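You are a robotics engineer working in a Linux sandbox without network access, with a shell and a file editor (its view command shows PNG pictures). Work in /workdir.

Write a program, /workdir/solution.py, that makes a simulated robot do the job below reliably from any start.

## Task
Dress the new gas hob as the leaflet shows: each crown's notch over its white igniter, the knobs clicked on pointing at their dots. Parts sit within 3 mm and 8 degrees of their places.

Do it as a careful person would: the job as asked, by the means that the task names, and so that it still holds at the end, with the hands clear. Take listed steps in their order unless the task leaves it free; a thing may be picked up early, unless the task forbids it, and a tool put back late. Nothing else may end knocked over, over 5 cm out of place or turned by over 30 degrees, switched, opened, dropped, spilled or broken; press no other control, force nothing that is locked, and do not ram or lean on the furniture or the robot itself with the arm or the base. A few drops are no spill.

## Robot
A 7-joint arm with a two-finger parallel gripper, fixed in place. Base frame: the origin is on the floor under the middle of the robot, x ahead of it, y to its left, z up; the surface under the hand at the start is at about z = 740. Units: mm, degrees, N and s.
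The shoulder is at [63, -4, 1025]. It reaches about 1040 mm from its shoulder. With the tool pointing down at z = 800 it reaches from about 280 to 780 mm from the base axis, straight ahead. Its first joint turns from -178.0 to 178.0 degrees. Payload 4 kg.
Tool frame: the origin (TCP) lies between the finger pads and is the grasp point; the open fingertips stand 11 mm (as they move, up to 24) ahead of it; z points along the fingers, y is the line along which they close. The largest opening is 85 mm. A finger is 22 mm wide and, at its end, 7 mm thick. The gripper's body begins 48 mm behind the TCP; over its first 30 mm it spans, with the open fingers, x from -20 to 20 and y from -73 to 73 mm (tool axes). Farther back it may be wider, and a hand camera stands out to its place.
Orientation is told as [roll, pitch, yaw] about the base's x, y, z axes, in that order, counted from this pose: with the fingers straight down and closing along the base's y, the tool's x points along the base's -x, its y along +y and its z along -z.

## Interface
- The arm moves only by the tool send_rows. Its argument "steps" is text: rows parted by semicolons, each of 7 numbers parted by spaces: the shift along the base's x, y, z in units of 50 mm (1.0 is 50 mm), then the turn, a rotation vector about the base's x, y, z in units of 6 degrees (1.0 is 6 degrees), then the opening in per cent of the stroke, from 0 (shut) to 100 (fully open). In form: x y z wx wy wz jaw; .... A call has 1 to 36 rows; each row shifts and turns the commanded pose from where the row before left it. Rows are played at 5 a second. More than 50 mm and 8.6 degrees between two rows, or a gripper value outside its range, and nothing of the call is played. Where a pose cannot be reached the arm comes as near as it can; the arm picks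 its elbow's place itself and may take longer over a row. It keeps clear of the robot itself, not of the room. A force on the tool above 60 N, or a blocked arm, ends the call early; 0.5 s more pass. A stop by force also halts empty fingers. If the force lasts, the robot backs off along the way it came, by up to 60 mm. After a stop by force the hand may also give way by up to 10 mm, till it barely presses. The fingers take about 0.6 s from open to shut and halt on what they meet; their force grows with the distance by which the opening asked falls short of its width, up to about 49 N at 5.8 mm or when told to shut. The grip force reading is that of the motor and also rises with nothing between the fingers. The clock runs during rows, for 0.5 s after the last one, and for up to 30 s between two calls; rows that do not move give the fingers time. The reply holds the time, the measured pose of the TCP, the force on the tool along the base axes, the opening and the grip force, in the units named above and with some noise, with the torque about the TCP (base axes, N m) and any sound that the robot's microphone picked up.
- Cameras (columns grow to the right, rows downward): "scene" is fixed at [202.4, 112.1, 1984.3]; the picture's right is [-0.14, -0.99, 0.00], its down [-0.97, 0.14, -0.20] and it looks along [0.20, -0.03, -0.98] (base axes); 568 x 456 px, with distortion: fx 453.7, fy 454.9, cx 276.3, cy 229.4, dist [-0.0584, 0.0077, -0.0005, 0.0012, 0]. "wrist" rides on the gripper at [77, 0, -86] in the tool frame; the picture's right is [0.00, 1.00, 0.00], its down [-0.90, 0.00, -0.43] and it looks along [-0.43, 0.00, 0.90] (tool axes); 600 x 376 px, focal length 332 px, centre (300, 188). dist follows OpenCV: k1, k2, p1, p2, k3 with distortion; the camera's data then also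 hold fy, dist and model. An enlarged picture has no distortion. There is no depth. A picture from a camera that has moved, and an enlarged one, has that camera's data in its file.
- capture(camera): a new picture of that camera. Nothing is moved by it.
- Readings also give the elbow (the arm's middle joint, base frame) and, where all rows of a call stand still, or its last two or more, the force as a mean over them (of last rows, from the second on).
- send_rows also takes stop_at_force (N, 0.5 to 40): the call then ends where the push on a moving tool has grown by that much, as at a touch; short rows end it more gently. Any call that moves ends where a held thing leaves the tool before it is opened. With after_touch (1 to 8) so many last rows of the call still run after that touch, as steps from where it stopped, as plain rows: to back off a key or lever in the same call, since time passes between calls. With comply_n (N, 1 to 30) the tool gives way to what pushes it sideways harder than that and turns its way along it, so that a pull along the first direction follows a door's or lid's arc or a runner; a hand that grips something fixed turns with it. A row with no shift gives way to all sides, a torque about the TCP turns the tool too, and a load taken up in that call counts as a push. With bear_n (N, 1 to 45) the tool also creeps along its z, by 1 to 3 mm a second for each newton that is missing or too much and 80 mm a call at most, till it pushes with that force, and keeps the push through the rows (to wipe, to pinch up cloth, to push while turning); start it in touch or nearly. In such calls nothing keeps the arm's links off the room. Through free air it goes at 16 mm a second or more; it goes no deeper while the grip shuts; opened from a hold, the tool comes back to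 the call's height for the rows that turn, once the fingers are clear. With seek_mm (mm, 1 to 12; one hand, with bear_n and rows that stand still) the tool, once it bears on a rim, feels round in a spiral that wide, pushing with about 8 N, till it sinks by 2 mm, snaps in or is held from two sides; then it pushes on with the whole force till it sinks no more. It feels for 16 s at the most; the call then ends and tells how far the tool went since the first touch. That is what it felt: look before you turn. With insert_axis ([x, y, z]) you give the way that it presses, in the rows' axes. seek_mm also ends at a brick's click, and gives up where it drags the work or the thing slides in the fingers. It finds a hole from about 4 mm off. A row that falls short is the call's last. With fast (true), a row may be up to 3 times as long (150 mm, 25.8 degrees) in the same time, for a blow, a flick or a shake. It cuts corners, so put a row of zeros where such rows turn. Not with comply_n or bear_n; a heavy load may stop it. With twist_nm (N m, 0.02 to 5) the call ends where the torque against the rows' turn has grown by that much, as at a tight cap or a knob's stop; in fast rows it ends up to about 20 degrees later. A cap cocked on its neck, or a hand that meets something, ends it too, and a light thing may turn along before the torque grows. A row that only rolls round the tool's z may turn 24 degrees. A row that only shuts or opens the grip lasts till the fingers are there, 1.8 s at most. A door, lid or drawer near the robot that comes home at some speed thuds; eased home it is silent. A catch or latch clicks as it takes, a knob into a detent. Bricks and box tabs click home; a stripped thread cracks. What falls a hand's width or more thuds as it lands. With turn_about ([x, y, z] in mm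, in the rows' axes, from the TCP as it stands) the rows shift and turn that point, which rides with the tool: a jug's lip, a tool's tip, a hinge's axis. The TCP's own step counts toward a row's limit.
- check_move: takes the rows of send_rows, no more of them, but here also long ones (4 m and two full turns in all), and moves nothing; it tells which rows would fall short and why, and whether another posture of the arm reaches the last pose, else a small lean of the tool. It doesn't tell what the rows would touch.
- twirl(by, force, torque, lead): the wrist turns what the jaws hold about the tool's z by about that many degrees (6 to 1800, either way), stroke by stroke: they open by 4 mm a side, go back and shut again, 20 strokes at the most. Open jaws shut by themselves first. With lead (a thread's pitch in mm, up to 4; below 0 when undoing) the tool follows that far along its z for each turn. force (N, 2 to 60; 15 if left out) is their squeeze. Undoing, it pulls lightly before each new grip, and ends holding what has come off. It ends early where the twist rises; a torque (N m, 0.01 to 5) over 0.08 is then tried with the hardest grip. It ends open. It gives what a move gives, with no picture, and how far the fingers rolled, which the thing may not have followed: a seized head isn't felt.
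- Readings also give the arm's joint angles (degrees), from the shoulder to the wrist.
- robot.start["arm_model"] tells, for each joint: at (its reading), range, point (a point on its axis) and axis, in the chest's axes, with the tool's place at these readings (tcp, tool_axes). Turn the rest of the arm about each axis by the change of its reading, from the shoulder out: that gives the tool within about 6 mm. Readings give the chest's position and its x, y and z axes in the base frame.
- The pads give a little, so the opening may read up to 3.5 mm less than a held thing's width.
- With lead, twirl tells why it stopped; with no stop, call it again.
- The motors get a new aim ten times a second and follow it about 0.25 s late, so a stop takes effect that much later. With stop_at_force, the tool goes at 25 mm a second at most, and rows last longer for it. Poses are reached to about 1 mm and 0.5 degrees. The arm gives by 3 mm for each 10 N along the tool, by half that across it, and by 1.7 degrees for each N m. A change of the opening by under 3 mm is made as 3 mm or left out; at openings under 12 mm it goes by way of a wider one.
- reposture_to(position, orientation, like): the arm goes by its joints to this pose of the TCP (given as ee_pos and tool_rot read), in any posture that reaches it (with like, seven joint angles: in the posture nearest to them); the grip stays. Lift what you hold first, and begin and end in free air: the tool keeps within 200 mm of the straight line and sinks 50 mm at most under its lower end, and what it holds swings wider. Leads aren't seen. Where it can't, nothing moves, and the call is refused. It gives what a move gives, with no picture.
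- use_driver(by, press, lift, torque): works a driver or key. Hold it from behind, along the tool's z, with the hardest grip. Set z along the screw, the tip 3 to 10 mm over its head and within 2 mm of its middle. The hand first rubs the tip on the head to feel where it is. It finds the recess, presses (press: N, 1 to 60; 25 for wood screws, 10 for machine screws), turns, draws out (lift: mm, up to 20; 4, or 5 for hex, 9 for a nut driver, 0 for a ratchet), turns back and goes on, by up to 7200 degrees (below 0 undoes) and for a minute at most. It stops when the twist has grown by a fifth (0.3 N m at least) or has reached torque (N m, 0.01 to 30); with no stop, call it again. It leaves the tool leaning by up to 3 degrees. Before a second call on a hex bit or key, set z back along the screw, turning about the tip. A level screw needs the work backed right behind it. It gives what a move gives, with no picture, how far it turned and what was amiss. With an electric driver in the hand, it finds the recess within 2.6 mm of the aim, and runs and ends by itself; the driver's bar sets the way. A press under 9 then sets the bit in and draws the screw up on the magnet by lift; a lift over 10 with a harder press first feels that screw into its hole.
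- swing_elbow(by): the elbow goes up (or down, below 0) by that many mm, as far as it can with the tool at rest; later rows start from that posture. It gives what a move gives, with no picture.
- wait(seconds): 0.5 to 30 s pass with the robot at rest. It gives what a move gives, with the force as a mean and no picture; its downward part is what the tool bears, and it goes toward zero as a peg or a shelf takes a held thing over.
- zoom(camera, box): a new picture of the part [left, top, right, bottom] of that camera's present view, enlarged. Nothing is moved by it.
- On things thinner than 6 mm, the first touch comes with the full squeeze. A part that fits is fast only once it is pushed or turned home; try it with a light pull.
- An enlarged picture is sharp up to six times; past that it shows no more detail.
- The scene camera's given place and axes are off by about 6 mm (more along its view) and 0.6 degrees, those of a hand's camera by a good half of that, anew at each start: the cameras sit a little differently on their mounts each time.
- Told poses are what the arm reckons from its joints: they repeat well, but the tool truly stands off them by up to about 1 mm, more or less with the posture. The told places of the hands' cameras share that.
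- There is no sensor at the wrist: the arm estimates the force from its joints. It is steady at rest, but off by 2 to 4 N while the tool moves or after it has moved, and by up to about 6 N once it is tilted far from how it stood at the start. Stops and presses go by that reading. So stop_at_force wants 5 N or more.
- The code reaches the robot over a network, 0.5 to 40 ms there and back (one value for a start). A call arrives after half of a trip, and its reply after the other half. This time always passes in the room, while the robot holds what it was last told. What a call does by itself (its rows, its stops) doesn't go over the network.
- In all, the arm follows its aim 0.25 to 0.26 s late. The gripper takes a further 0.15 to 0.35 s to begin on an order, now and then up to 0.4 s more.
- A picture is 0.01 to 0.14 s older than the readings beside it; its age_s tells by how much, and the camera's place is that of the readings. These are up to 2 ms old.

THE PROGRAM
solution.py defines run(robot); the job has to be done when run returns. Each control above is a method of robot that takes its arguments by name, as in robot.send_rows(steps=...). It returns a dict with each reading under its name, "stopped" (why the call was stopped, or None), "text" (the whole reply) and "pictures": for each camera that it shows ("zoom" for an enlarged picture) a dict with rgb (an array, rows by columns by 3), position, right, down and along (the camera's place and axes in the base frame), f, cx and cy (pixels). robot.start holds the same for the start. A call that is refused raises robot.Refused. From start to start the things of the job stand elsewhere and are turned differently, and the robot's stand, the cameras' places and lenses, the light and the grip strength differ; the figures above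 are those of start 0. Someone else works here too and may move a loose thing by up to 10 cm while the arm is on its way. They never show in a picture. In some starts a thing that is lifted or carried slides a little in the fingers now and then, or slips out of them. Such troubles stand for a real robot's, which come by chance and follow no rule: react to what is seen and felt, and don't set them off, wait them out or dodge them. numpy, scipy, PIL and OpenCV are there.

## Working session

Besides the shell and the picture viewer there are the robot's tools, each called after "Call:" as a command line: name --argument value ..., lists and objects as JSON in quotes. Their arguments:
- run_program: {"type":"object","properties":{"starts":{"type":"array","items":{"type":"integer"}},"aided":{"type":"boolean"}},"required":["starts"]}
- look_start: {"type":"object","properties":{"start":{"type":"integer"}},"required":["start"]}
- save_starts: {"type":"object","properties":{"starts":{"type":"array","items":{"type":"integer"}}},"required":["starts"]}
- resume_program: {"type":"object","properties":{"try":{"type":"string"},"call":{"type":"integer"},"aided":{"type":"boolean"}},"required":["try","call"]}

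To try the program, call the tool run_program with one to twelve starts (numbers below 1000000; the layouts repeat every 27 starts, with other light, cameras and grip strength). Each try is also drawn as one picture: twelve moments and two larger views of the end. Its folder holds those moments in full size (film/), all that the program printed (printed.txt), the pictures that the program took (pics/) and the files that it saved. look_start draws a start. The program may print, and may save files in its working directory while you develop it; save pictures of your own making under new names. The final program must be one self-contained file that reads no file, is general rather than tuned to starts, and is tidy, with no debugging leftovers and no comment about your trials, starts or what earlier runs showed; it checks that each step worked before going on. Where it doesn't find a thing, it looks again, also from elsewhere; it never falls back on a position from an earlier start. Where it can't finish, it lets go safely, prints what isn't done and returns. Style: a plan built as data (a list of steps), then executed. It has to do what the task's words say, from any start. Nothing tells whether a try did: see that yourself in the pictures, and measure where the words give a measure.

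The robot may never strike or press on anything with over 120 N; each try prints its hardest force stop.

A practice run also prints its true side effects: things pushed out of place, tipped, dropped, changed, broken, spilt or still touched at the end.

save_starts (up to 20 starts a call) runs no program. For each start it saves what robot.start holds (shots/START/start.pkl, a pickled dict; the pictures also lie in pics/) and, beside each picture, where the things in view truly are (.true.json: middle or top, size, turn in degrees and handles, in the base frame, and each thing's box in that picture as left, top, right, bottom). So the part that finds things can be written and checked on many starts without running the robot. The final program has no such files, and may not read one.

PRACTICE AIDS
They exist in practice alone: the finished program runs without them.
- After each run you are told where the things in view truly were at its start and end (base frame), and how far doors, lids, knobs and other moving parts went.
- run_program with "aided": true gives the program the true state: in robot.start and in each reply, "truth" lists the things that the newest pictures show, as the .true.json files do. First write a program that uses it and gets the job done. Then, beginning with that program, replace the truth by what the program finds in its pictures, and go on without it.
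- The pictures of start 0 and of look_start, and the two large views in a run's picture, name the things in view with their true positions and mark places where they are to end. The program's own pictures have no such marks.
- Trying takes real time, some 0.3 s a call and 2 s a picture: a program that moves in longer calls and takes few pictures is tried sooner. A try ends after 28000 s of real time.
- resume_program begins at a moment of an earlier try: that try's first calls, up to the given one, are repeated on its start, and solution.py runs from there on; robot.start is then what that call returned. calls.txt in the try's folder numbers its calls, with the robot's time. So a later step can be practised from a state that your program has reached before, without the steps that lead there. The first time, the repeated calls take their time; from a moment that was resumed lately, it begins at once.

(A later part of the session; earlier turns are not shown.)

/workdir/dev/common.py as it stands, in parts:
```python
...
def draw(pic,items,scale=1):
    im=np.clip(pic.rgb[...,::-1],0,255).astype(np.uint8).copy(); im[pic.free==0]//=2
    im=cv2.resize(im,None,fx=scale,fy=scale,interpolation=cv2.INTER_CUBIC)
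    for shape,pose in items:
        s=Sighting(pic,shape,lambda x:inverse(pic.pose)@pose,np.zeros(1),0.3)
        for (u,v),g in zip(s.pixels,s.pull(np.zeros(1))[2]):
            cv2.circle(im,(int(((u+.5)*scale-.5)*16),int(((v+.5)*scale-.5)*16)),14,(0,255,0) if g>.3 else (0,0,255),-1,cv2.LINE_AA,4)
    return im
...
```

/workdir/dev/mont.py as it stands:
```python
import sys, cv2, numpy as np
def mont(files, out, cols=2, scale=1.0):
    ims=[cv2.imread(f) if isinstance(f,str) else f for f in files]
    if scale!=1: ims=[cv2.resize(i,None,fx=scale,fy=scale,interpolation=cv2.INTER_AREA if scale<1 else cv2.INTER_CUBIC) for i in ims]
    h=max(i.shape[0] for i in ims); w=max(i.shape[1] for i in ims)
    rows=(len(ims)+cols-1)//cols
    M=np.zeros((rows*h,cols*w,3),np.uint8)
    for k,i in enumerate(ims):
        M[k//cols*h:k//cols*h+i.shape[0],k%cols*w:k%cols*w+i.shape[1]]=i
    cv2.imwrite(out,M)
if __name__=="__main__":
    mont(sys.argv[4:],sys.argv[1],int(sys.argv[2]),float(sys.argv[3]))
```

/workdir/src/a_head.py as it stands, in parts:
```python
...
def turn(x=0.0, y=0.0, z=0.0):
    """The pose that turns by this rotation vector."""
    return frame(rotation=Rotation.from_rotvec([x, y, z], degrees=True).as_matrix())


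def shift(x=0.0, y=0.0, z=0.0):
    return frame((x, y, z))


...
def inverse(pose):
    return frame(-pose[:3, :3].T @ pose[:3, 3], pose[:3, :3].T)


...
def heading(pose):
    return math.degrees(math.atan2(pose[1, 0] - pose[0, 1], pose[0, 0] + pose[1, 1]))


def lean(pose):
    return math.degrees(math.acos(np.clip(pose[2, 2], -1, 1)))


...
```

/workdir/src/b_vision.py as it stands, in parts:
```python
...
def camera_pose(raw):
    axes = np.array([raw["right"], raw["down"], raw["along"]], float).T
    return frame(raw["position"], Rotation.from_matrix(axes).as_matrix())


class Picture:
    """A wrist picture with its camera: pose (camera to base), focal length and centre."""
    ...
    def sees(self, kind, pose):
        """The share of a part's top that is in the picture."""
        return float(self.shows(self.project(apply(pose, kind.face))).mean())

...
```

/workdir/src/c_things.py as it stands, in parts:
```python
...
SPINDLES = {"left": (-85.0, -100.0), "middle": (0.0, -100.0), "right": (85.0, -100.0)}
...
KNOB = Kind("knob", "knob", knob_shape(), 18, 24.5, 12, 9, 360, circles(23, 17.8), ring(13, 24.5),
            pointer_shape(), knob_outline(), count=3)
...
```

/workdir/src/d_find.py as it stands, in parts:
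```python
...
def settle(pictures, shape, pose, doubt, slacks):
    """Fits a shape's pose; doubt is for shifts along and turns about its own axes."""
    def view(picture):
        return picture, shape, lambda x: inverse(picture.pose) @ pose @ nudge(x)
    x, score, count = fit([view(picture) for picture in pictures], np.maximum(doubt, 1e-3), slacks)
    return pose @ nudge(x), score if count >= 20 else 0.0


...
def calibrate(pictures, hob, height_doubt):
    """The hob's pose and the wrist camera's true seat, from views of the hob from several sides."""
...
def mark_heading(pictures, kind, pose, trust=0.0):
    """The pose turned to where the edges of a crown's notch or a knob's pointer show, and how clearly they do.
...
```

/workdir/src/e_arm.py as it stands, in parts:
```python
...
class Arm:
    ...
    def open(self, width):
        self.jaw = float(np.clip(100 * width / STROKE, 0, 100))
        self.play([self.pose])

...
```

```bash
cd /workdir/dev; cat > m31.py <<'E'
from common import *
import sys
d='../runs/032_start24/pics/'
def pic(f,m=np.eye(4)):
    raw=json.load(open(f[:-3]+'json')); raw['rgb']=cv2.imread(f)[...,::-1]
    cam=camera_pose(raw); p=Picture(raw,shift(5000,0,0),85,m,np.eye(4)); p.free[:]=1; p.tag=f.split('/')[-1][:-4]; return p
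W=[pic(f) for f in sorted(glob.glob(d+'*wrist.png'))[1:8]]
for p in W: p.free[230:]=0
hob,m,s=calibrate(W,shift(440.5,-20,784)@turn(z=-90),0.3); print(hob[:3,3],heading(hob),m[:3,3],s)
ims=[]
for f in sorted(glob.glob(d+'*zoom.png')):
    p=pic(f,m); best=None
    for z in (9,12,16,21,26,35,43):
        pose=hob@shift(*SPINDLES['right'],z)
        if p.sees(KNOB,pose)>0.95:
            q,s=settle([p],KNOB.shape,pose,(3,3,3,2,2,0),(5,3,1.5,.8,.4,.25))
            if best is None or s>best[1]: best=(q,s)
    if not best or best[1]<.42: continue
    q,s=best
    q,e=mark_heading([p],KNOB,q,0.1)
    r,s3=settle([p],KNOB.mark,q,(2,2,0,0,0,6),(1.2,.8,.5,.25))
    print(p.tag,(inverse(hob)@q)[:3,3].round(1),'free',round(heading(r),1),'lean',round(lean(q),1),round(s,2),round(e,2),round(s3,2))
    if e>.4: ims.append(draw(p,[(KNOB.shape,q),(KNOB.mark,r)]))
mont(ims[:6],'a.png',3,0.8)
E
python3 m31.py
```

```text
[440.68 -20.41 783.84] -89.92548345412752 [  3.27   1.57 -11.61] 0.567183382859759
383_zoom [  85.3 -101.    43.1] free -89.6 lean 0.2 0.74 1.1 0.86
386_zoom [  85.1 -100.5   26.3] free -89.7 lean 0.3 0.73 1.1 0.86
389_zoom [ 83.6 -99.5  26.4] free -90.4 lean 0.2 0.75 1.1 0.86
392_zoom [ 84.7 -99.6  10.4] free -90.5 lean 0.5 0.76 1.1 0.85
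415_zoom [ 84.6 -99.8   8.4] free -92.5 lean 0.6 0.79 1.1 0.9
508_zoom [ 84.3 -99.9   9.1] free -92.8 lean 0.7 0.79 1.09 0.9
```

View /workdir/runs/032_start20/film.png

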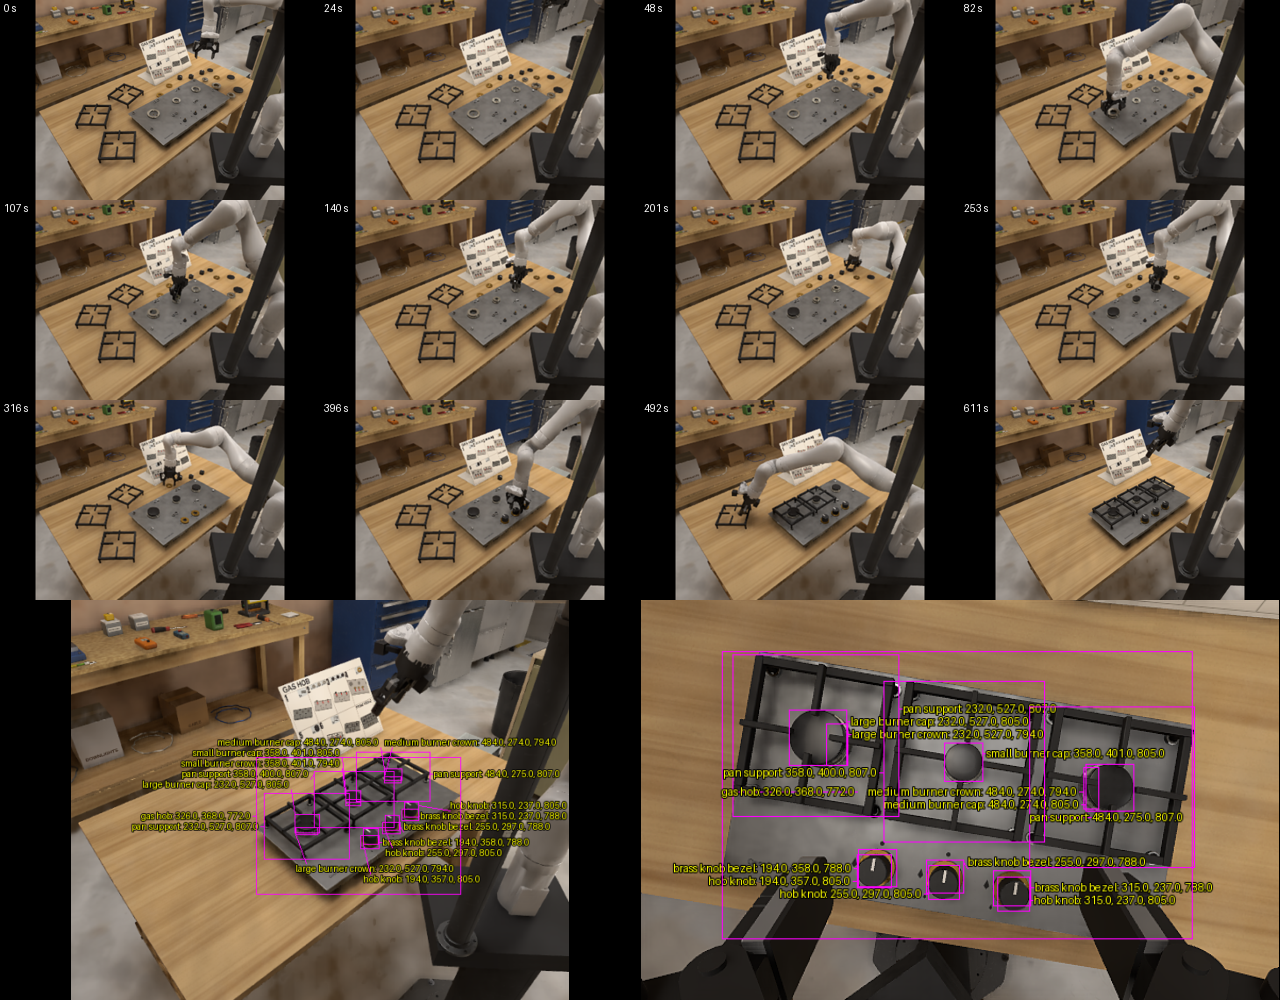

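Call:
run_program --starts '[1081,2191,3301,4411,5521,6631]'

```text
start 1081: the program ran to its end; ended at 764 s after 301 calls; force stops 0; side effects: none; picture: runs/033_start1081/film.png
truly, at the start (base frame, mm): large burner crown middle [568.0, 142.0, 749.0], turned 44.0 degrees; small burner crown middle [679.0, 142.0, 749.0], turned -57.0 degrees; medium burner crown middle [505.0, 67.0, 749.0], turned -55.0 degrees; large burner cap middle [628.0, -99.0, 747.0], turned -97.0 degrees; small burner cap middle [545.0, -4.0, 747.0], turned -102.0 degrees; medium burner cap middle [698.0, -31.0, 747.0], turned -48.0 degrees; brass knob bezel middle [486.0, 549.0, 744.0], turned -44.0 degrees; brass knob bezel middle [520.0, 439.0, 744.0], turned -48.0 degrees; brass knob bezel middle [584.0, 403.0, 744.0], turned -29.0 degrees; pan support middle [19.0, 667.0, 763.0], turned -47.0 degrees; pan support middle [155.0, 804.0, 763.0], turned -45.0 degrees; pan support middle [387.0, 728.0, 763.0], turned 91.0 degrees; hob knob middle [669.0, 323.0, 752.0], turned 153.0 degrees; hob knob middle [779.0, 247.0, 752.0], turned -89.0 degrees; hob knob middle [755.0, 173.0, 752.0], turned -144.0 degrees; gas hob middle [326.0, 368.0, 772.0], turned -45.0 degrees
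truly, at the end (base frame, mm): large burner crown middle [232.0, 528.0, 794.0], turned -45.0 degrees; medium burner crown middle [484.0, 276.0, 794.0], turned -45.0 degrees; large burner cap middle [232.0, 528.0, 805.0], turned -16.0 degrees; small burner cap middle [358.0, 401.0, 805.0], turned -57.0 degrees; medium burner cap middle [408.0, 155.0, 791.0], turned 134.0 degrees; brass knob bezel middle [486.0, 549.0, 744.0], turned -44.0 degrees; brass knob bezel middle [520.0, 439.0, 744.0], turned -48.0 degrees; brass knob bezel middle [584.0, 403.0, 744.0], turned -29.0 degrees; pan support middle [19.0, 667.0, 763.0], turned -47.0 degrees; pan support middle [155.0, 804.0, 763.0], turned -45.0 degrees; pan support middle [387.0, 728.0, 763.0], turned 91.0 degrees; hob knob middle [669.0, 323.0, 752.0], turned 153.0 degrees; hob knob middle [779.0, 247.0, 752.0], turned -89.0 degrees; hob knob middle [755.0, 173.0, 752.0], turned -144.0 degrees; gas hob middle [326.0, 368.0, 772.0], turned -45.0 degrees
the large cap wasn't between the fingers; trying again
the large cap slipped out of the fingers; trying again
the medium cap slipped out of the fingers; trying again
the arm was stopped on its way (it ended off its aim); trying again
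the arm was stopped on its way (it ended off its aim); trying again
the arm was stopped on its way (it ended off its aim); trying again
the arm was stopped on its way (it ended off its aim); trying again
the arm was stopped on its way (it ended off its aim); trying again
the arm was stopped on its way (it ended off its aim); trying again
the arm was stopped on its way (it ended off its aim); trying again
Stopped: a step hasn't worked in 8 attempts. Not done:
- lay the medium cap on its crown
- lay a bezel round the left spindle
- lay a bezel round the middle spindle
- lay a bezel round the right spindle
- click a knob onto the left spindle, pointing at its dot
- click a knob onto the middle spindle, pointing at its dot
- click a knob onto the right spindle, pointing at its dot
- stand a pan support over the large burner
- stand a pan support over the small burner
- stand a pan support over the medium burner
- check the finished hob

start 2191: the program ran to its end; ended at 656 s after 474 calls; force stops 0; side effects: none; picture: runs/033_start2191/film.png
truly, at the start (base frame, mm): large burner crown middle [117.0, -505.0, 749.0], turned 129.0 degrees; small burner crown middle [149.0, -596.0, 749.0], turned 95.0 degrees; medium burner crown middle [-4.0, -427.0, 749.0], turned 109.0 degrees; large burner cap middle [16.0, -542.0, 747.0], turned 139.0 degrees; small burner cap middle [-70.0, -494.0, 747.0], turned -15.0 degrees; medium burner cap middle [52.0, -674.0, 747.0], turned 47.0 degrees; brass knob bezel middle [493.0, -510.0, 744.0], turned -140.0 degrees; brass knob bezel middle [523.0, -411.0, 744.0], turned -34.0 degrees; brass knob bezel middle [427.0, -467.0, 744.0], turned -34.0 degrees; pan support middle [630.0, 104.0, 763.0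], turned 36.0 degrees; pan support middle [865.0, -64.0, 763.0], turned -30.0 degrees; pan support middle [756.0, -368.0, 763.0], turned 151.0 degrees; hob knob middle [353.0, -570.0, 752.0], turned -174.0 degrees; hob knob middle [313.0, -623.0, 752.0], turned 66.0 degrees; hob knob middle [192.0, -692.0, 752.0], turned 34.0 degrees; gas hob middle [368.0, -255.0, 772.0], turned -135.0 degrees
truly, at the end (base frame, mm): large burner crown middle [527.0, -162.0, 794.0], turned -135.0 degrees; medium burner crown middle [275.0, -414.0, 794.0], turned -135.0 degrees; large burner cap middle [526.0, -162.0, 805.0], turned -148.0 degrees; small burner cap middle [401.0, -288.0, 805.0], turned 31.0 degrees; medium burner cap middle [274.0, -413.0, 805.0], turned 62.0 degrees; brass knob bezel middle [236.0, -244.0, 788.0], turned -95.0 degrees; brass knob bezel middle [357.0, -124.0, 788.0], turned -21.0 degrees; brass knob bezel middle [297.0, -184.0, 788.0], turned -19.0 degrees; pan support middle [526.0, -162.0, 807.0], turned -45.0 degrees; pan support middle [274.0, -414.0, 807.0], turned -45.0 degrees; pan support middle [400.0, -288.0, 807.0], turned 135.0 degrees; hob knob middle [357.0, -124.0, 805.0], turned -135.0 degrees; hob knob middle [297.0, -184.0, 805.0], turned -133.0 degrees; hob knob middle [237.0, -244.0, 805.0], turned -135.0 degrees; gas hob middle [368.0, -255.0, 772.0], turned -135.0 degrees
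the pan support slipped out of the fingers; trying again
The hob is dressed.

start 3301: the program ran to its end; ended at 581 s after 433 calls; force stops 0; side effects: none; picture: runs/033_start3301/film.png
truly, at the start (base frame, mm): large burner crown middle [532.0, -305.0, 749.0], turned -156.0 degrees; small burner crown middle [658.0, -293.0, 749.0], turned -102.0 degrees; medium burner crown middle [357.0, -401.0, 749.0], turned -155.0 degrees; large burner cap middle [455.0, -524.0, 747.0], turned -177.0 degrees; small burner cap middle [321.0, -304.0, 747.0], turned 79.0 degrees; medium burner cap middle [548.0, -454.0, 747.0], turned -175.0 degrees; brass knob bezel middle [722.0, 59.0, 744.0], turned 107.0 degrees; brass knob bezel middle [757.0, -21.0, 744.0], turned 44.0 degrees; brass knob bezel middle [707.0, -143.0, 744.0], turned -159.0 degrees; pan support middle [457.0, 557.0, 763.0], turned 86.0 degrees; pan support middle [763.0, 450.0, 763.0], turned -65.0 degrees; pan support middle [796.0, 234.0, 763.0], turned -93.0 degrees; hob knob middle [708.0, -215.0, 752.0], turned -91.0 degrees; hob knob middle [760.0, -396.0, 752.0], turned 93.0 degrees; hob knob middle [692.0, -389.0, 752.0], turned 129.0 degrees
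truly, at the end (base frame, mm): large burner crown middle [536.0, 208.0, 794.0], turned -89.0 degrees; small burner crown middle [537.0, 30.0, 794.0], turned -90.0 degrees; medium burner crown middle [537.0, -149.0, 794.0], turned -90.0 degrees; large burner cap middle [537.0, 208.0, 805.0], turned -87.0 degrees; small burner cap middle [537.0, 30.0, 805.0], turned 169.0 degrees; medium burner cap middle [536.0, -149.0, 805.0], turned -175.0 degrees; brass knob bezel middle [391.0, 115.0, 788.0], turned 122.0 degrees; brass knob bezel middle [390.0, -56.0, 788.0], turned -16.0 degrees; brass knob bezel middle [390.0, 30.0, 788.0], turned -128.0 degrees; pan support middle [537.0, 208.0, 807.0], turned 0.0 degrees; pan support middle [537.0, -149.0, 807.0], turned 180.0 degrees; pan support middle [536.0, 30.0, 807.0], turned -90.0 degrees; hob knob middle [390.0, 115.0, 805.0], turned -92.0 degrees; hob knob middle [390.0, -55.0, 805.0], turned -90.0 degrees; hob knob middle [390.0, 30.0, 805.0], turned -90.0 degrees; gas hob middle [491.0, 30.0, 772.0], turned -90.0 degrees
The hob is dressed.

start 4411: the program ran to its end; ended at 657 s after 463 calls; force stops 0; side effects: none; picture: runs/033_start4411/film.png
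truly, at the start (base frame, mm): large burner crown middle [429.0, -174.0, 749.0], turned -27.0 degrees; small burner crown middle [603.0, -188.0, 749.0], turned 15.0 degrees; medium burner crown middle [307.0, -210.0, 749.0], turned 103.0 degrees; large burner cap middle [790.0, -327.0, 747.0], turned 59.0 degrees; small burner cap middle [525.0, -397.0, 747.0], turned 113.0 degrees; medium burner cap middle [427.0, -272.0, 747.0], turned 158.0 degrees; brass knob bezel middle [680.0, 206.0, 744.0], turned 110.0 degrees; brass knob bezel middle [690.0, 70.0, 744.0], turned 174.0 degrees; brass knob bezel middle [620.0, -276.0, 744.0], turned -7.0 degrees; pan support middle [388.0, 608.0, 763.0], turned 159.0 degrees; pan support middle [649.0, 621.0, 763.0], turned -156.0 degrees; pan support middle [716.0, 367.0, 763.0], turned -89.0 degrees; hob knob middle [700.0, -58.0, 752.0], turned 117.0 degrees; hob knob middle [688.0, -240.0, 752.0], turned -125.0 degrees; hob knob middle [534.0, -185.0, 752.0], turned 109.0 degrees; gas hob middle [441.0, 180.0, 772.0], turned -90.0 degrees
truly, at the end (base frame, mm): large burner crown middle [487.0, 358.0, 794.0], turned -90.0 degrees; small burner crown middle [487.0, 180.0, 794.0], turned -90.0 degrees; medium burner crown middle [487.0, 2.0, 794.0], turned -90.0 degrees; large burner cap middle [487.0, 358.0, 805.0], turned 89.0 degrees; small burner cap middle [487.0, 180.0, 805.0], turned 173.0 degrees; medium burner cap middle [487.0, 2.0, 805.0], turned -172.0 degrees; brass knob bezel middle [341.0, 180.0, 788.0], turned 125.0 degrees; brass knob bezel middle [340.0, 95.0, 788.0], turned 143.0 degrees; brass knob bezel middle [340.0, 265.0, 788.0], turned 74.0 degrees; pan support middle [487.0, 358.0,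 807.0], turned 90.0 degrees; pan support middle [486.0, 2.0, 807.0], turned -90.0 degrees; pan support middle [486.0, 179.0, 807.0], turned -90.0 degrees; hob knob middle [340.0, 95.0, 805.0], turned -88.0 degrees; hob knob middle [340.0, 265.0, 805.0], turned -90.0 degrees; hob knob middle [340.0, 180.0, 805.0], turned -90.0 degrees; gas hob middle [441.0, 180.0, 772.0], turned -90.0 degrees
the medium cap slipped out of the fingers; trying again
The hob is dressed.

start 5521: the program ran to its end; ended at 580 s after 446 calls; force stops 0; side effects: none; picture: runs/033_start5521/film.png
truly, at the start (base frame, mm): large burner crown middle [419.0, -392.0, 749.0], turned -169.0 degrees; small burner crown middle [558.0, -401.0, 749.0], turned 168.0 degrees; medium burner crown middle [308.0, -389.0, 749.0], turned 34.0 degrees; large burner cap middle [604.0, -522.0, 747.0], turned 115.0 degrees; small burner cap middle [305.0, -566.0, 747.0], turned 131.0 degrees; medium burner cap middle [472.0, -536.0, 747.0], turned -57.0 degrees; brass knob bezel middle [664.0, 27.0, 744.0], turned 15.0 degrees; brass knob bezel middle [640.0, -66.0, 744.0], turned 21.0 degrees; brass knob bezel middle [644.0, -187.0, 744.0], turned 147.0 degrees; pan support middle [390.0, 401.0, 763.0], turned -61.0 degrees; pan support middle [643.0, 442.0, 763.0], turned -13.0 degrees; pan support middle [754.0, 190.0, 763.0], turned 162.0 degrees; hob knob middle [669.0, -315.0, 752.0], turned 178.0 degrees; hob knob middle [635.0, -432.0, 752.0], turned 63.0 degrees; hob knob middle [828.0, -513.0, 752.0], turned 57.0 degrees; gas hob middle [440.0, -20.0, 772.0], turned -90.0 degrees
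truly, at the end (base frame, mm): large burner crown middle [487.0, 159.0, 794.0], turned -89.0 degrees; medium burner crown middle [486.0, -198.0, 794.0], turned -90.0 degrees; large burner cap middle [486.0, 159.0, 805.0], turned 175.0 degrees; small burner cap middle [486.0, -20.0, 805.0], turned -169.0 degrees; medium burner cap middle [486.0, -198.0, 805.0], turned -27.0 degrees; brass knob bezel middle [340.0, 65.0, 788.0], turned 30.0 degrees; brass knob bezel middle [340.0, -106.0, 788.0], turned 5.0 degrees; brass knob bezel middle [340.0, -20.0, 788.0], turned 162.0 degrees; pan support middle [487.0, 158.0, 807.0], turned -90.0 degrees; pan support middle [486.0, -198.0, 807.0], turned -90.0 degrees; pan support middle [487.0, -20.0, 807.0], turned -180.0 degrees; hob knob middle [340.0, 65.0, 805.0], turned -90.0 degrees; hob knob middle [340.0, -20.0, 805.0], turned -90.0 degrees; hob knob middle [340.0, -105.0, 805.0], turned -90.0 degrees; gas hob middle [441.0, -20.0, 772.0], turned -90.0 degrees
The hob is dressed.

start 6631: the program ran to its end; ended at 902 s after 536 calls; force stops 0; side effects: none; picture: runs/033_start6631/film.png
truly, at the start (base frame, mm): large burner crown middle [453.0, -452.0, 749.0], turned 101.0 degrees; small burner crown middle [555.0, -422.0, 749.0], turned -93.0 degrees; medium burner crown middle [294.0, -484.0, 749.0], turned -106.0 degrees; large burner cap middle [578.0, -618.0, 747.0], turned 121.0 degrees; small burner cap middle [386.0, -634.0, 747.0], turned 138.0 degrees; medium burner cap middle [476.0, -581.0, 747.0], turned 39.0 degrees; brass knob bezel middle [660.0, -4.0, 744.0], turned -106.0 degrees; brass knob bezel middle [671.0, -87.0, 744.0], turned -145.0 degrees; brass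 knob bezel middle [633.0, -333.0, 744.0], turned 165.0 degrees; pan support middle [377.0, 374.0, 763.0], turned -117.0 degrees; pan support middle [612.0, 387.0, 763.0], turned 169.0 degrees; pan support middle [734.0, 156.0, 763.0], turned 25.0 degrees; hob knob middle [701.0, -271.0, 752.0], turned -179.0 degrees; hob knob middle [710.0, -399.0, 752.0], turned -106.0 degrees; hob knob middle [605.0, -510.0, 752.0], turned -101.0 degrees; gas hob middle [440.0, -70.0, 772.0], turned -90.0 degrees
truly, at the end (base frame, mm): large burner crown middle [487.0, 108.0, 794.0], turned -89.0 degrees; medium burner crown middle [487.0, -249.0, 794.0], turned -90.0 degrees; large burner cap middle [487.0, 108.0, 805.0], turned 151.0 degrees; small burner cap middle [486.0, -70.0, 805.0], turned -162.0 degrees; medium burner cap middle [487.0, -250.0, 805.0], turned 2.0 degrees; brass knob bezel middle [340.0, -155.0, 788.0], turned -151.0 degrees; brass knob bezel middle [340.0, 15.0, 788.0], turned -130.0 degrees; brass knob bezel middle [340.0, -70.0, 788.0], turned 161.0 degrees; pan support middle [487.0, -71.0, 807.0], turned 180.0 degrees; pan support middle [487.0, -249.0, 807.0], turned 90.0 degrees; pan support middle [487.0, 108.0, 807.0], turned 0.0 degrees; hob knob middle [340.0, 15.0, 805.0], turned -90.0 degrees; hob knob middle [340.0, -155.0, 805.0], turned -90.0 degrees; hob knob middle [340.0, -70.0, 805.0], turned -90.0 degrees; gas hob middle [440.0, -70.0, 772.0], turned -90.0 degrees
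the small crown slipped out of the fingers; trying again
the medium cap slipped out of the fingers; trying again
the pan support slipped out of the fingers; trying again
The hob is dressed.
```

View /workdir/runs/033_start1081/film.png

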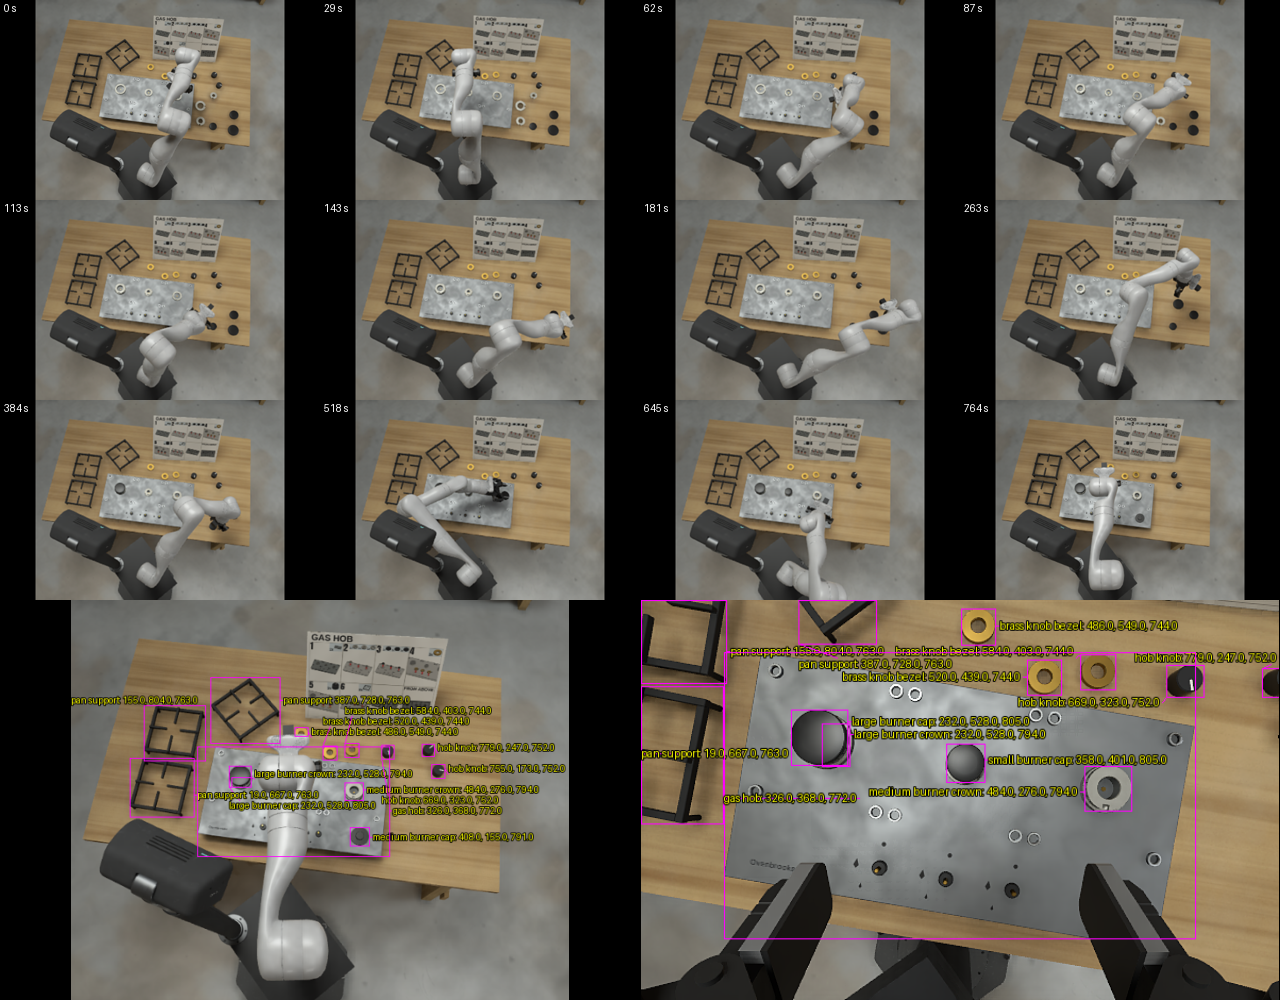

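```bash
cd /workdir; ls runs/033_start1081; tail -130 runs/033_start1081/calls.txt | awk '{printf "%s %s %s | ", $1,$2,$4}'; echo; cat src/e_arm.py
```

```text
calls.txt
film
film.png
pics
printed.txt
solution.py
172 384.1 zoom | 173 385.7 send_rows | 174 387.6 send_rows | 175 389.3 send_rows | 176 391.0 send_rows | 177 396.4 send_rows | 178 396.4 capture | 179 396.5 zoom | 180 398.1 send_rows | 181 398.1 capture | 182 398.1 zoom | 183 399.9 send_rows | 184 400.0 capture | 185 400.0 zoom | 186 401.6 send_rows | 187 403.6 send_rows | 188 403.6 capture | 189 403.7 zoom | 190 415.4 send_rows | 191 415.4 capture | 192 425.5 send_rows | 193 425.5 capture | 194 425.6 zoom | 195 427.1 send_rows | 196 429.1 send_rows | 197 430.9 send_rows | 198 432.6 send_rows | 199 437.2 send_rows | 200 439.0 send_rows | 201 442.8 send_rows | 202 445.6 reposture_to | 203 445.6 capture | 204 449.0 send_rows | 205 449.1 capture | 206 452.4 send_rows | 207 455.3 reposture_to | 208 455.3 capture | 209 490.9 send_rows | 210 493.8 reposture_to | 211 493.8 capture | 212 493.8 zoom | 213 497.2 send_rows | 214 497.3 capture | 215 497.3 zoom | 216 500.7 send_rows | 217 503.6 reposture_to | 218 503.7 capture | 219 503.8 zoom | 220 507.8 send_rows | 221 507.9 capture | 222 507.9 zoom | 223 510.0 send_rows | 224 510.0 capture | 225 510.1 zoom | 226 512.0 send_rows | 227 514.3 reposture_to | 228 514.3 capture | 229 518.1 send_rows | 230 519.7 send_rows | 231 521.6 send_rows | 232 523.2 send_rows | 233 525.0 send_rows | 234 530.3 send_rows | 235 532.7 send_rows | 236 533.8 send_rows | 237 535.8 send_rows | 238 538.9 send_rows | 239 539.0 capture | 240 542.4 send_rows | 241 542.4 capture | 242 545.8 send_rows | 243 545.8 capture | 244 581.4 send_rows | 245 583.5 reposture_to | 246 583.5 capture | 247 583.6 zoom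 | 248 587.0 send_rows | 249 587.0 capture | 250 587.1 zoom | 251 590.4 send_rows | 252 593.3 reposture_to | 253 593.3 capture | 254 593.4 zoom | 255 597.9 send_rows | 256 597.9 capture | 257 598.0 zoom | 258 600.1 send_rows | 259 602.6 reposture_to | 260 602.6 capture | 261 612.4 send_rows | 262 613.2 send_rows | 263 614.9 send_rows | 264 621.4 send_rows | 265 625.9 reposture_to | 266 625.9 capture | 267 635.8 send_rows | 268 636.5 send_rows | 269 638.3 send_rows | 270 644.8 send_rows | 271 649.2 reposture_to | 272 649.3 capture | 273 659.2 send_rows | 274 660.0 send_rows | 275 661.7 send_rows | 276 668.1 send_rows | 277 672.6 reposture_to | 278 672.6 capture | 279 682.5 send_rows | 280 683.2 send_rows | 281 685.0 send_rows | 282 691.4 send_rows | 283 695.8 reposture_to | 284 695.9 capture | 285 705.6 send_rows | 286 706.4 send_rows | 287 708.1 send_rows | 288 714.5 send_rows | 289 719.0 reposture_to | 290 719.0 capture | 291 728.8 send_rows | 292 729.5 send_rows | 293 731.3 send_rows | 294 737.7 send_rows | 295 742.2 reposture_to | 296 742.2 capture | 297 752.2 send_rows | 298 752.9 send_rows | 299 754.7 send_rows | 300 760.4 send_rows | 301 764.2 reposture_to | 


# ---------------------------------------------------------------- the arm

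SHOULDER = np.array([60.0, 0.0, 1025.0])
UPPER_ARM, FOREARM, HAND = 420.8, 314.4, 309.5
STROKE = 85.3
DOWN = frame(rotation=np.diag([-1.0, 1.0, -1.0]))
CAMERA, CAMERA_LINE = np.array([76.8, 0.0, -86.1]), np.array([-0.429, 0.0, 0.903])
FELL_SHORT = "it ended off its aim"


class Trouble(Exception):
    """Something didn't work as planned."""


def attitude(yaw, tilt=0.0):
    """Fingers down, tipped by tilt toward the camera's side."""
    return turn(z=yaw) @ turn(y=tilt) @ DOWN


def azimuth(point):
    return math.degrees(math.atan2(point[1] - SHOULDER[1], point[0] - SHOULDER[0]))


def distance_out(point):
    return math.hypot(point[0] - SHOULDER[0], point[1] - SHOULDER[1])


def twist(tool):
    """The hand's turn away from the middle of its range, where the camera is on the far side."""
    return wrap(heading(tool @ DOWN) - azimuth(tool[:3, 3]) - 180)


def in_reach(tool, spare=0.0):
    return 255 + spare < math.dist(tool[:3, 3] - HAND * tool[:3, 2], SHOULDER) < 731 - spare


def posture(tool, spare=0.0):
    """Joint angles for this pose with the elbow up, or None if it is out of comfortable reach."""
    if not in_reach(tool, spare) or abs(twist(tool)) > 165 - spare:
        return None
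    wrist = tool[:3, 3] - HAND * tool[:3, 2] - SHOULDER
    span = np.linalg.norm(wrist)
    elbow = math.acos((span ** 2 - UPPER_ARM ** 2 - FOREARM ** 2) / (2 * UPPER_ARM * FOREARM))
    rise = math.asin(wrist[2] / span) + math.atan2(FOREARM * math.sin(elbow), UPPER_ARM + FOREARM * math.cos(elbow))
    swing, pitch, elbow = math.degrees(math.atan2(wrist[1], wrist[0])), 90 - math.degrees(rise), math.degrees(elbow)
    hand = (turn(y=-pitch - elbow) @ turn(z=-swing) @ tool @ turn(z=180))[:3, :3]
    roll, bend, spin = np.degrees([math.atan2(hand[1, 2], hand[0, 2]), math.acos(np.clip(hand[2, 2], -1, 1)),
                                   math.atan2(hand[2, 1], -hand[2, 0])])
    if not 12 < bend < 114 - spare / 2 or abs(roll) > 100 or abs(swing) > 150:
        return None
    return [swing, pitch, 0.0, elbow, float(-roll), float(bend), float(-spin)]


@lru_cache
def hand_points(width):
    """Points on the fingers, the gripper, the camera and the wrist, in the tool frame."""
    def grid(xs, ys, zs):
        return np.array(np.meshgrid(xs, ys, zs)).reshape(3, -1).T
    tip, half = tip_reach(width), width / 2
    side = np.vstack([grid(np.linspace(-11, 11, 5), [half, half + 7], tip - np.array([0, 6, 14, 24, 38])),
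                      grid([-7, 0, 7], [half + 15], tip - np.array([7, 16, 26, 38])),
                      grid([-20, -7, 7, 20], [half + 10, half + 21, half + 32], tip - np.array([44, 58, 74])),
                      grid([-20, 0, 20], [0, 20, 40, 62], [-48, -78]),
                      grid([45, 65, 85, 105], [8, 26], [-68, -92, -116])])
    wrist = [ring(radius, z, 12) for radius, z in ((42, -85), (46, -115), (72, -145), (72, -185), (50, -230),
                                                   (55, -280), (55, -330))]
    return np.vstack([side, side * [1, -1, 1], *wrist])


def between(start, goal, share, arc=False):
    """The pose this share of the way along a straight line, or an arc about the shoulder."""
    position = start[:3, 3] + share * (goal[:3, 3] - start[:3, 3])
    spin = 0.0
    if arc:
        swing = azimuth(goal[:3, 3]) - azimuth(start[:3, 3])
        spin = twist(goal) - twist(start) + swing
        out = distance_out(start[:3, 3]) * (1 - share) + distance_out(goal[:3, 3]) * share
        position[:2] = SHOULDER[:2] + apply(turn(z=azimuth(start[:3, 3]) + share * swing), (out, 0, 0))[:2]
    rest = Rotation.from_matrix((inverse(start) @ turn(z=-spin) @ goal)[:3, :3]).as_rotvec(degrees=True)
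    return frame(position, (turn(z=share * spin) @ start @ turn(*(share * rest)))[:3, :3])


def gap(start, goal):
    """The shift and the rotation vector from one pose to another."""
    return (goal[:3, 3] - start[:3, 3],
            Rotation.from_matrix(goal[:3, :3] @ start[:3, :3].T).as_rotvec(degrees=True))


def leg(start, goal, pace, arc=False, ease=True):
    """Poses for the rows of one leg, at most pace mm and 8 degrees apart, easing in and out."""
    marks = [between(start, goal, share, arc) for share in np.linspace(0, 1, 7)]
    steps = [gap(a, b) for a, b in zip(marks, marks[1:])]
    rows = 6 * max(max(np.linalg.norm(move) / pace, np.linalg.norm(spin) / 8) for move, spin in steps)
    if rows < 1e-6:
        return []
    count = math.ceil(rows + (2 if ease and rows > 0.4 else 0))
    speeds = np.minimum(np.minimum(np.arange(count), np.arange(count)[::-1]) + 1, 3) if ease else np.ones(count)
    return [between(start, goal, share, arc) for share in np.cumsum(speeds) / speeds.sum()]


class Arm:
    def __init__(self, robot):
        self.robot, self.jaw, self.sounds = robot, 100.0, ""
        self.read(robot.start)
        camera = camera_pose(robot.start["pictures"]["wrist"])
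        self.bias = shift(*(apply(self.pose, CAMERA) - camera[:3, 3]))      # from the pictures' frame to the readings'
        self.from_camera = inverse(self.bias @ camera) @ self.pose
        self.mount = np.eye(4)      # the wrist camera's true pose in its told one

    def read(self, reply):
        rotation = Rotation.from_euler("xyz", reply["tool_rot"], degrees=True).as_matrix()
        self.state, self.width = reply, reply["grip_width"]
        self.sounds += str(reply.get("heard", ""))
        self.pose = frame(reply["ee_pos"], rotation) @ DOWN

    def play(self, poses, **options):
        """Leads the tool through the poses; returns why it stopped early, if it did."""
        for batch in np.array_split(np.array(poses), math.ceil(len(poses) / 36)):
            steps = [gap(start, goal) for start, goal in zip([self.pose, *batch], batch)]
            rows = [" ".join(f"{value:.4f}" for value in (*move / 50, *spin / 6, self.jaw)) for move, spin in steps]
            self.read(self.robot.send_rows(steps=";".join(rows), **options))
            if self.state["stopped"]:
                return self.state["stopped"]
            if max(map(np.linalg.norm, gap(self.pose, batch[-1]))) > 8:
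                return FELL_SHORT
        return None

    def line(self, goal, pace=30.0):
        return self.play(leg(self.pose, goal, pace) + [goal])

    def feel(self, goal, force, pace=4.0):
        """Moves straight until the push has grown by force; tells whether it was stopped."""
        return self.play(leg(self.pose, goal, pace, ease=False), stop_at_force=force) is not None

    def seek(self):
        """Feels round on a rim until the held part sinks in."""
        self.play([self.pose] * 3, bear_n=12, seek_mm=3, insert_axis=[0, 0, -1])

    def wipe(self, way):
        """Shifts by this vector while bearing lightly on what the fingertips touch."""
        self.play([self.pose] * 3 + leg(self.pose, shift(*way) @ self.pose, 3, ease=False), bear_n=8)

    def press(self, travel):
        """Pushes straight down, by at most travel, until something snaps; then eases off."""
        start, resting = self.pose[2, 3], self.state["force"][2]
        for _ in range(12):
            push = self.state["force"][2] - resting
            if "snap" in self.sounds or push > 50 or start - self.pose[2, 3] > travel:
                break
            self.play([shift(z=-2.5 if push < 40 else -1.5) @ self.pose])
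        self.play([shift(z=max(0.1, (self.state["force"][2] - resting) / 3)) @ self.pose])

    def open(self, width):
        self.jaw = float(np.clip(100 * width / STROKE, 0, 100))
        self.play([self.pose])

    def square_up(self):
        """Brings the elbow back up and the wrist into the middle of its range, at the same place."""
        tool, joints = self.pose, self.state["joint angles"]
        if abs(twist(tool)) > 120:
            tool = shift(*tool[:3, 3]) @ attitude(azimuth(tool[:3, 3]) + 180 + math.copysign(100, joints[6]))
        elif abs(joints[2]) < 30:
            return
        like = posture(tool)
        if like is not None:
            angles = Rotation.from_matrix((tool @ DOWN)[:3, :3]).as_euler("xyz", degrees=True)
            try:
                self.read(self.robot.reposture_to(position=tool[:3, 3].tolist(), orientation=angles.tolist(),
                                                  like=like))
            except self.robot.Refused:
                pass

    def picture(self):
        raw = self.robot.capture(camera="wrist")["pictures"]["wrist"]
        self.pose = self.bias @ camera_pose(raw) @ self.from_camera
        return Picture(raw, self.pose, self.width, self.mount, self.bias)

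    def close_up(self, whole, points):
        """An enlarged picture of these points, which the whole picture from this pose shows."""
        size = np.array(whole.rgb.shape[1::-1], float)
        pixels = np.clip(whole.project(points), 0, size)
        half = size / 2 * np.clip(((np.ptp(pixels, axis=0) + 16) / size).max(), 1 / 5, 1)
        middle = np.clip((pixels.min(0) + pixels.max(0)) / 2, half, size - half)
        reply = self.robot.zoom(camera="wrist", box=[int(round(v)) for v in (*(middle - half), *(middle + half))])
        return Picture(reply["pictures"]["zoom"], self.pose, self.width, self.mount, self.bias)


def camera_over(point, distance, yaw, tilt):
    """The tool pose from which the wrist camera looks at the point."""
    pose = attitude(yaw, tilt)
    return shift(*(np.asarray(point) - apply(pose, CAMERA + distance * CAMERA_LINE))) @ pose
```

```bash
cd /workdir; cp solution.py dev/final_v032.py; cat src/f_grip.py; cat dev/hook.py; cat mk.sh final.sh; sh mk.sh
```

```text
# ---------------------------------------------------------------- choosing grips and ways

RISE = 65.0     # the hand comes down onto a part, and leaves it, over this height
PARKING = [shift(x, y) for x, y in ((205, -95), (-205, -95), (89, 46), (-89, 46))]     # bare spots of the hob
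STEEPEST = {"crown": 24, "cap": 48, "bezel": 48, "knob": 8, "support": 48}    # the tilt with which a part is fitted


@dataclass(eq=False)
class Grip:
    """A way to hold a part: the tool's pose in the part's frame, and a cost for its drawbacks."""
    kind: Kind
    tool: np.ndarray
    handicap: float

    @property
    def opening(self):
        return self.kind.width + (20 if self.kind is SUPPORT else 13)


def top_grips(part, to_fit):
    """Grips from a part's top; a tilted pad's low corner just passes the axis.

    Those with which it is to be fitted have no finger on a crown's notch.
    """
    kind, steepest = part.kind, STEEPEST[part.kind.family] if to_fit else 48
    yaws = np.arange(0, 360, 90 if kind is SUPPORT else 10) - (0 if kind.period else heading(part.pose))
    for tilt, yaw in itertools.product(range(0, steepest + 1, 8), yaws):
        angle = math.radians(tilt)
        corner, short = (0, 34) if kind is SUPPORT else (11, min(11 * math.cos(angle), 1.2 / math.tan(angle + 1e-6)))
        tool = (turn(z=yaw) @ shift(short, 0, kind.hold_above) @ attitude(0, tilt)
                @ shift(corner, 0, -tip_reach(kind.width)))
        from_notch = abs(wrap(yaw, 180)) if kind.family == "crown" else 90
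        if from_notch > 35 or not to_fit:
            yield Grip(kind, tool, tilt / 2 + max(0, 60 - from_notch) / 3)


def righting_grips(part, level):
    """Grips across an overturned part; the farther the hand leans toward the part's top, the better."""
    kind, tip = part.kind, tip_reach(part.kind.width)
    yaws = math.degrees(math.atan2(part.pose[1, 2], part.pose[0, 2])) + np.arange(0, 360, 10)
    for yaw, tilt, aside in itertools.product(yaws, (0, 16, 32, 44, 52, 58, 64, 70, -16, -32), (0, 5, -5)):
        tool = shift(*apply(part.pose, (0, 0, kind.waist + aside))) @ attitude(yaw, tilt) @ shift(z=8 - tip)
        lowest = apply(tool, [(-11, 0, tip), (11, 0, tip)])[:, 2].min()
        tool = inverse(part.pose) @ shift(z=max(0, level + 1.5 - lowest)) @ tool
        if abs(tool[2, 1]) < 0.1 and (aside == 0 or lean(part.pose) < 180 - OVERTURNED):
            yield Grip(kind, tool, 3 * lean(tool @ DOWN) + 3 * abs(aside))


def strain(tool, opening, solids, least_room=1):
    """How awkward it is to bring the hand straight down to this pose; infinite if it can't be done."""
    joints, lifted = posture(tool, 8), posture(shift(z=RISE) @ tool, 2)
    if joints is None or lifted is None:
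        return math.inf
    hand = apply(tool, hand_points(opening))
    room = clearance(np.vstack([hand, hand + [0, 0, 6], hand + [0, 0, 25]]), solids)
    if room < least_room:
        return math.inf
    return abs(joints[4]) / 15 + 0.6 * max(0, 35 - lifted[3]) + max(0, 14 - room) ** 2 / 3


def cheapest(options, floor, extra):
    """The option with the lowest cost, and that cost: the sum of a floor and an extra that is slow to reckon."""
    best = (None, math.inf)
    for low, option in sorted(((floor(option), option) for option in options), key=lambda pair: pair[0]):
        if low >= best[1]:
            break
        best = min(best, (option, low + extra(option)), key=lambda pair: pair[1])
    return best


def turned_copies(pose, period):
    return [pose @ turn(z=yaw) for yaw in np.arange(0, 360, period or 15)]


def leaning_copies(grip, places, leans):
    """The places with the part tipped about the line between the fingers, resting on its lowest point."""
    kind, poses = grip.kind, []
    for angle in (*leans, *np.negative(leans)):
        pose = turn(*(angle * grip.tool[:3, 1])) @ shift(z=-kind.waist)
        pose = shift(z=-apply(pose, kind.outline())[:, 2].min()) @ pose
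        poses += [place @ pose for place in places if place[2, :3] @ (pose @ grip.tool)[:3, 2] < -0.25]
    return poses


def best_landing(grip, places, solids):
    """The place at which a part in this grip is most easily and most nearly upright set down, and its cost."""
    return cheapest(places, lambda pose: abs(twist(pose @ grip.tool)) / 12 + 3 * lean(pose),
                    lambda pose: strain(pose @ grip.tool, grip.opening, solids))


def best_grip(scene, part, grips, places=None):
    """The easiest grip that lifts the part, and sets it down at one of the places if any are given, and its cost."""
    around = scene.solids(part, on_hob=scene.over_hob(part.pose))
    landing = scene.solids(part, on_hob=True)

    def floor(grip):
        tool = part.pose @ grip.tool
        return grip.handicap + abs(twist(tool)) / 12 + 60 * abs(tool[2, 1])

    def extra(grip):
        tool = part.pose @ grip.tool
        hand = apply(tool, hand_points(grip.opening))
        body = hand[hand_points(grip.opening)[:, 2] < -45]
        if clearance(hand, scene.ground) < -1 or clearance(body, scene.ground) < 7:
            return math.inf
        lifting = strain(tool, grip.opening, around, 1 if scene.lies_flat(part.pose) else 3)
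        return lifting + (best_landing(grip, places, landing)[1] if places is not None and lifting < math.inf else 0)
    return cheapest(grips, floor, extra)


def dragging_holds(part, level):
    """Cost, tool pose and opening of pinches on a part, also off its middle, and of shut fingertips on its top."""
    outline, middle = apply(part.pose, part.kind.outline()), apply(part.pose, (0, 0, part.kind.height / 2))
    yaws = math.degrees(math.atan2(part.pose[1, 2], part.pose[0, 2])) + np.arange(0, 360, 10)
    for yaw, tilt in itertools.product(yaws, (0, 20, 40)):
        facing = attitude(yaw, tilt)
        yield 90 + tilt, shift(*middle[:2], outline[:, 2].max()) @ facing @ shift(z=-tip_reach(0)), 0
        along, width = abs(facing[:3, 1] @ part.pose[:3, 2]), np.ptp(outline @ facing[:3, 1])
        tips = shift(*middle[:2], max(middle[2] - 8, level + 2 + 11 * math.sin(math.radians(tilt))))
        for aside in range(-21, 22, 3):
            cost = aside ** 2 / 3 + tilt + 600 * along * (1 - along)
            yield cost, tips @ facing @ shift(aside, 0, -tip_reach(width)), width + 11


def dragging(scene, part):
    """The easiest of those holds, or None, and the shift that takes the part to open ground."""
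    solids, outline = scene.solids(part, scene.over_hob(part.pose)), apply(part.pose, part.kind.outline())
    hold, _ = cheapest(dragging_holds(part, scene.level_under(part.pose)),
                       lambda hold: hold[0] + abs(twist(hold[1])) / 12, lambda hold: strain(*hold[1:], solids))
    ways = ring(45, 0, 16)
    return hold, max(ways, key=lambda way: sum(clearance(outline + share * way, solids) for share in (0.3, 1)))


def drawn_in(pose, by):
    """The pose brought nearer to the arm's base, if it is far out."""
    by = np.clip(distance_out(pose[:3, 3]) - 480, 0, by)
    return shift(*apply(turn(z=azimuth(pose[:3, 3])), (-by, 0, 0))) @ pose


def raised(pose, top, spare=0.0):
    """The pose lifted toward this height, as far as the arm reaches."""
    lifted = (shift(z=lift) @ pose for lift in np.arange(top - pose[2, 3], 0, -10))
    return next((each for each in lifted if in_reach(each, spare)), pose)


def detours(start, goal):
    """The corners of ways between two poses, from the lowest and straightest to the highest and most drawn in."""
    low = max(start[2, 3], goal[2, 3])
    for tops in [(start[2, 3], goal[2, 3])] + [(top, top) for top in np.arange(low, max(low + 1, 1250), 20)]:
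        ends = [raised(pose, top, 8) for pose, top in zip((start, goal), tops)]
        for inward in (0, 120, 240):
            inner = [drawn_in(shift(z=top - pose[2, 3]) @ pose, inward) for pose, top in zip((start, goal), tops)]
            yield [ends[0], *inner, ends[1]]


def route(start, goal, body, solids, pace):
    """Row poses from start to goal along the first clear way, preferably one that is easy on the joints."""
    room = min(clearance(apply(pose, body), solids) for pose in (start, goal))
    for margin in (np.clip(room - 1, 8, 16), 5):
        awkward = None
        for stops in detours(start, goal):
            legs = list(itertools.pairwise(stops))
            across = [pose for ends in legs for pose in leg(*ends, 12, arc=True, ease=False)]
            if (all(in_reach(pose, -3) for pose in across)
                    and all(clearance(apply(pose, body), solids) > margin for pose in across)):
                poses = [*leg(start, stops[0], pace), *[pose for ends in legs for pose in leg(*ends, pace, arc=True)],
                         *leg(stops[-1], goal, pace), goal]
                if all(posture(pose) is not None for pose in across[1::3]):
                    return poses
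                awkward = awkward or poses
        if awkward:
            return awkward
    raise Trouble("there is no clear way")


def viewpoint(point, distance, solids, twists=(0, 30, -30, 60, -60), tilts=(25, 33, 41, 49, 57, 15)):
    """A reachable, free tool pose from which the camera looks at the point, or None."""
    for turned, tilt in itertools.product(twists, tilts):
        tool = camera_over(point, distance, azimuth(point) + 180 + turned, tilt)
        if posture(tool, 6) is not None and clearance(apply(tool, hand_points(STROKE)), solids) > 25:
            return tool
    return None


import pickle as _pickle, traceback as _tb
_LOG = []
class _Spy:
    def __init__(s, r): s.r = r; s.start = r.start; s.Refused = r.Refused; s.n = 0; s.l = r.start; s.f = open('trace.txt', 'w')
    def __getattr__(s, name):
        def call(**kw):
            s.n += 1
            r = getattr(s.r, name)(**kw)
            if name in ('capture', 'zoom'):
                pic = dict(r['pictures'][kw['camera'] if name == 'capture' else 'zoom'])
                pic['rgb'] = cv2.imencode('.png', np.ascontiguousarray(pic['rgb']))[1]
                _LOG.append(dict(tag=f'{s.n}', pic=pic, p=s.l['ee_pos'], rot=s.l['tool_rot'], w=s.l['grip_width'], truth=r.get('truth'), cam=kw['camera']))
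                print(s.n, name, len(_LOG) - 1, file=s.f)
            else:
                s.l = r
                extra = {k: v for k, v in r.items() if k not in ('stopped', 'text', 'clock', 'ee_pos', 'tool_rot', 'force', 'moment', 'grip_width', 'finger_force', 'joint angles', 'elbow', 'chest position', 'chest axes', 'pictures', 'truth', "joints allow a turn about the tool's z of")}
                print(s.n, r['clock'], name[:4], kw.get('steps', '').count(';') + 1, {k: v for k, v in kw.items() if k not in ('steps', 'like', 'position', 'orientation')} or '', r['ee_pos'], r['tool_rot'], 'F', r['force'], 'w', r['grip_width'], 'q', [round(q) for q in r['joint angles']], (r['stopped'] or '')[:110], extra or '', file=s.f)
            s.f.flush()
            return r
        return call
_run = run
def run(robot):
    global _SPY
    _SPY = _Spy(robot)
    try:
        _run(_SPY)
    finally:
        _pickle.dump(_LOG, open('log.pkl', 'wb'))
def note(*a):
    print('   #', *[np.round(x, 2).tolist() if isinstance(x, (np.ndarray, float, tuple)) else x for x in a], file=_SPY.f)
cd /workdir; cat src/*.py dev/hook.py > solution.py; python -c "import solution"
cd /workdir; cat src/*.py | grep -v '^ *note(' > solution.py; python -c "import solution"
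```

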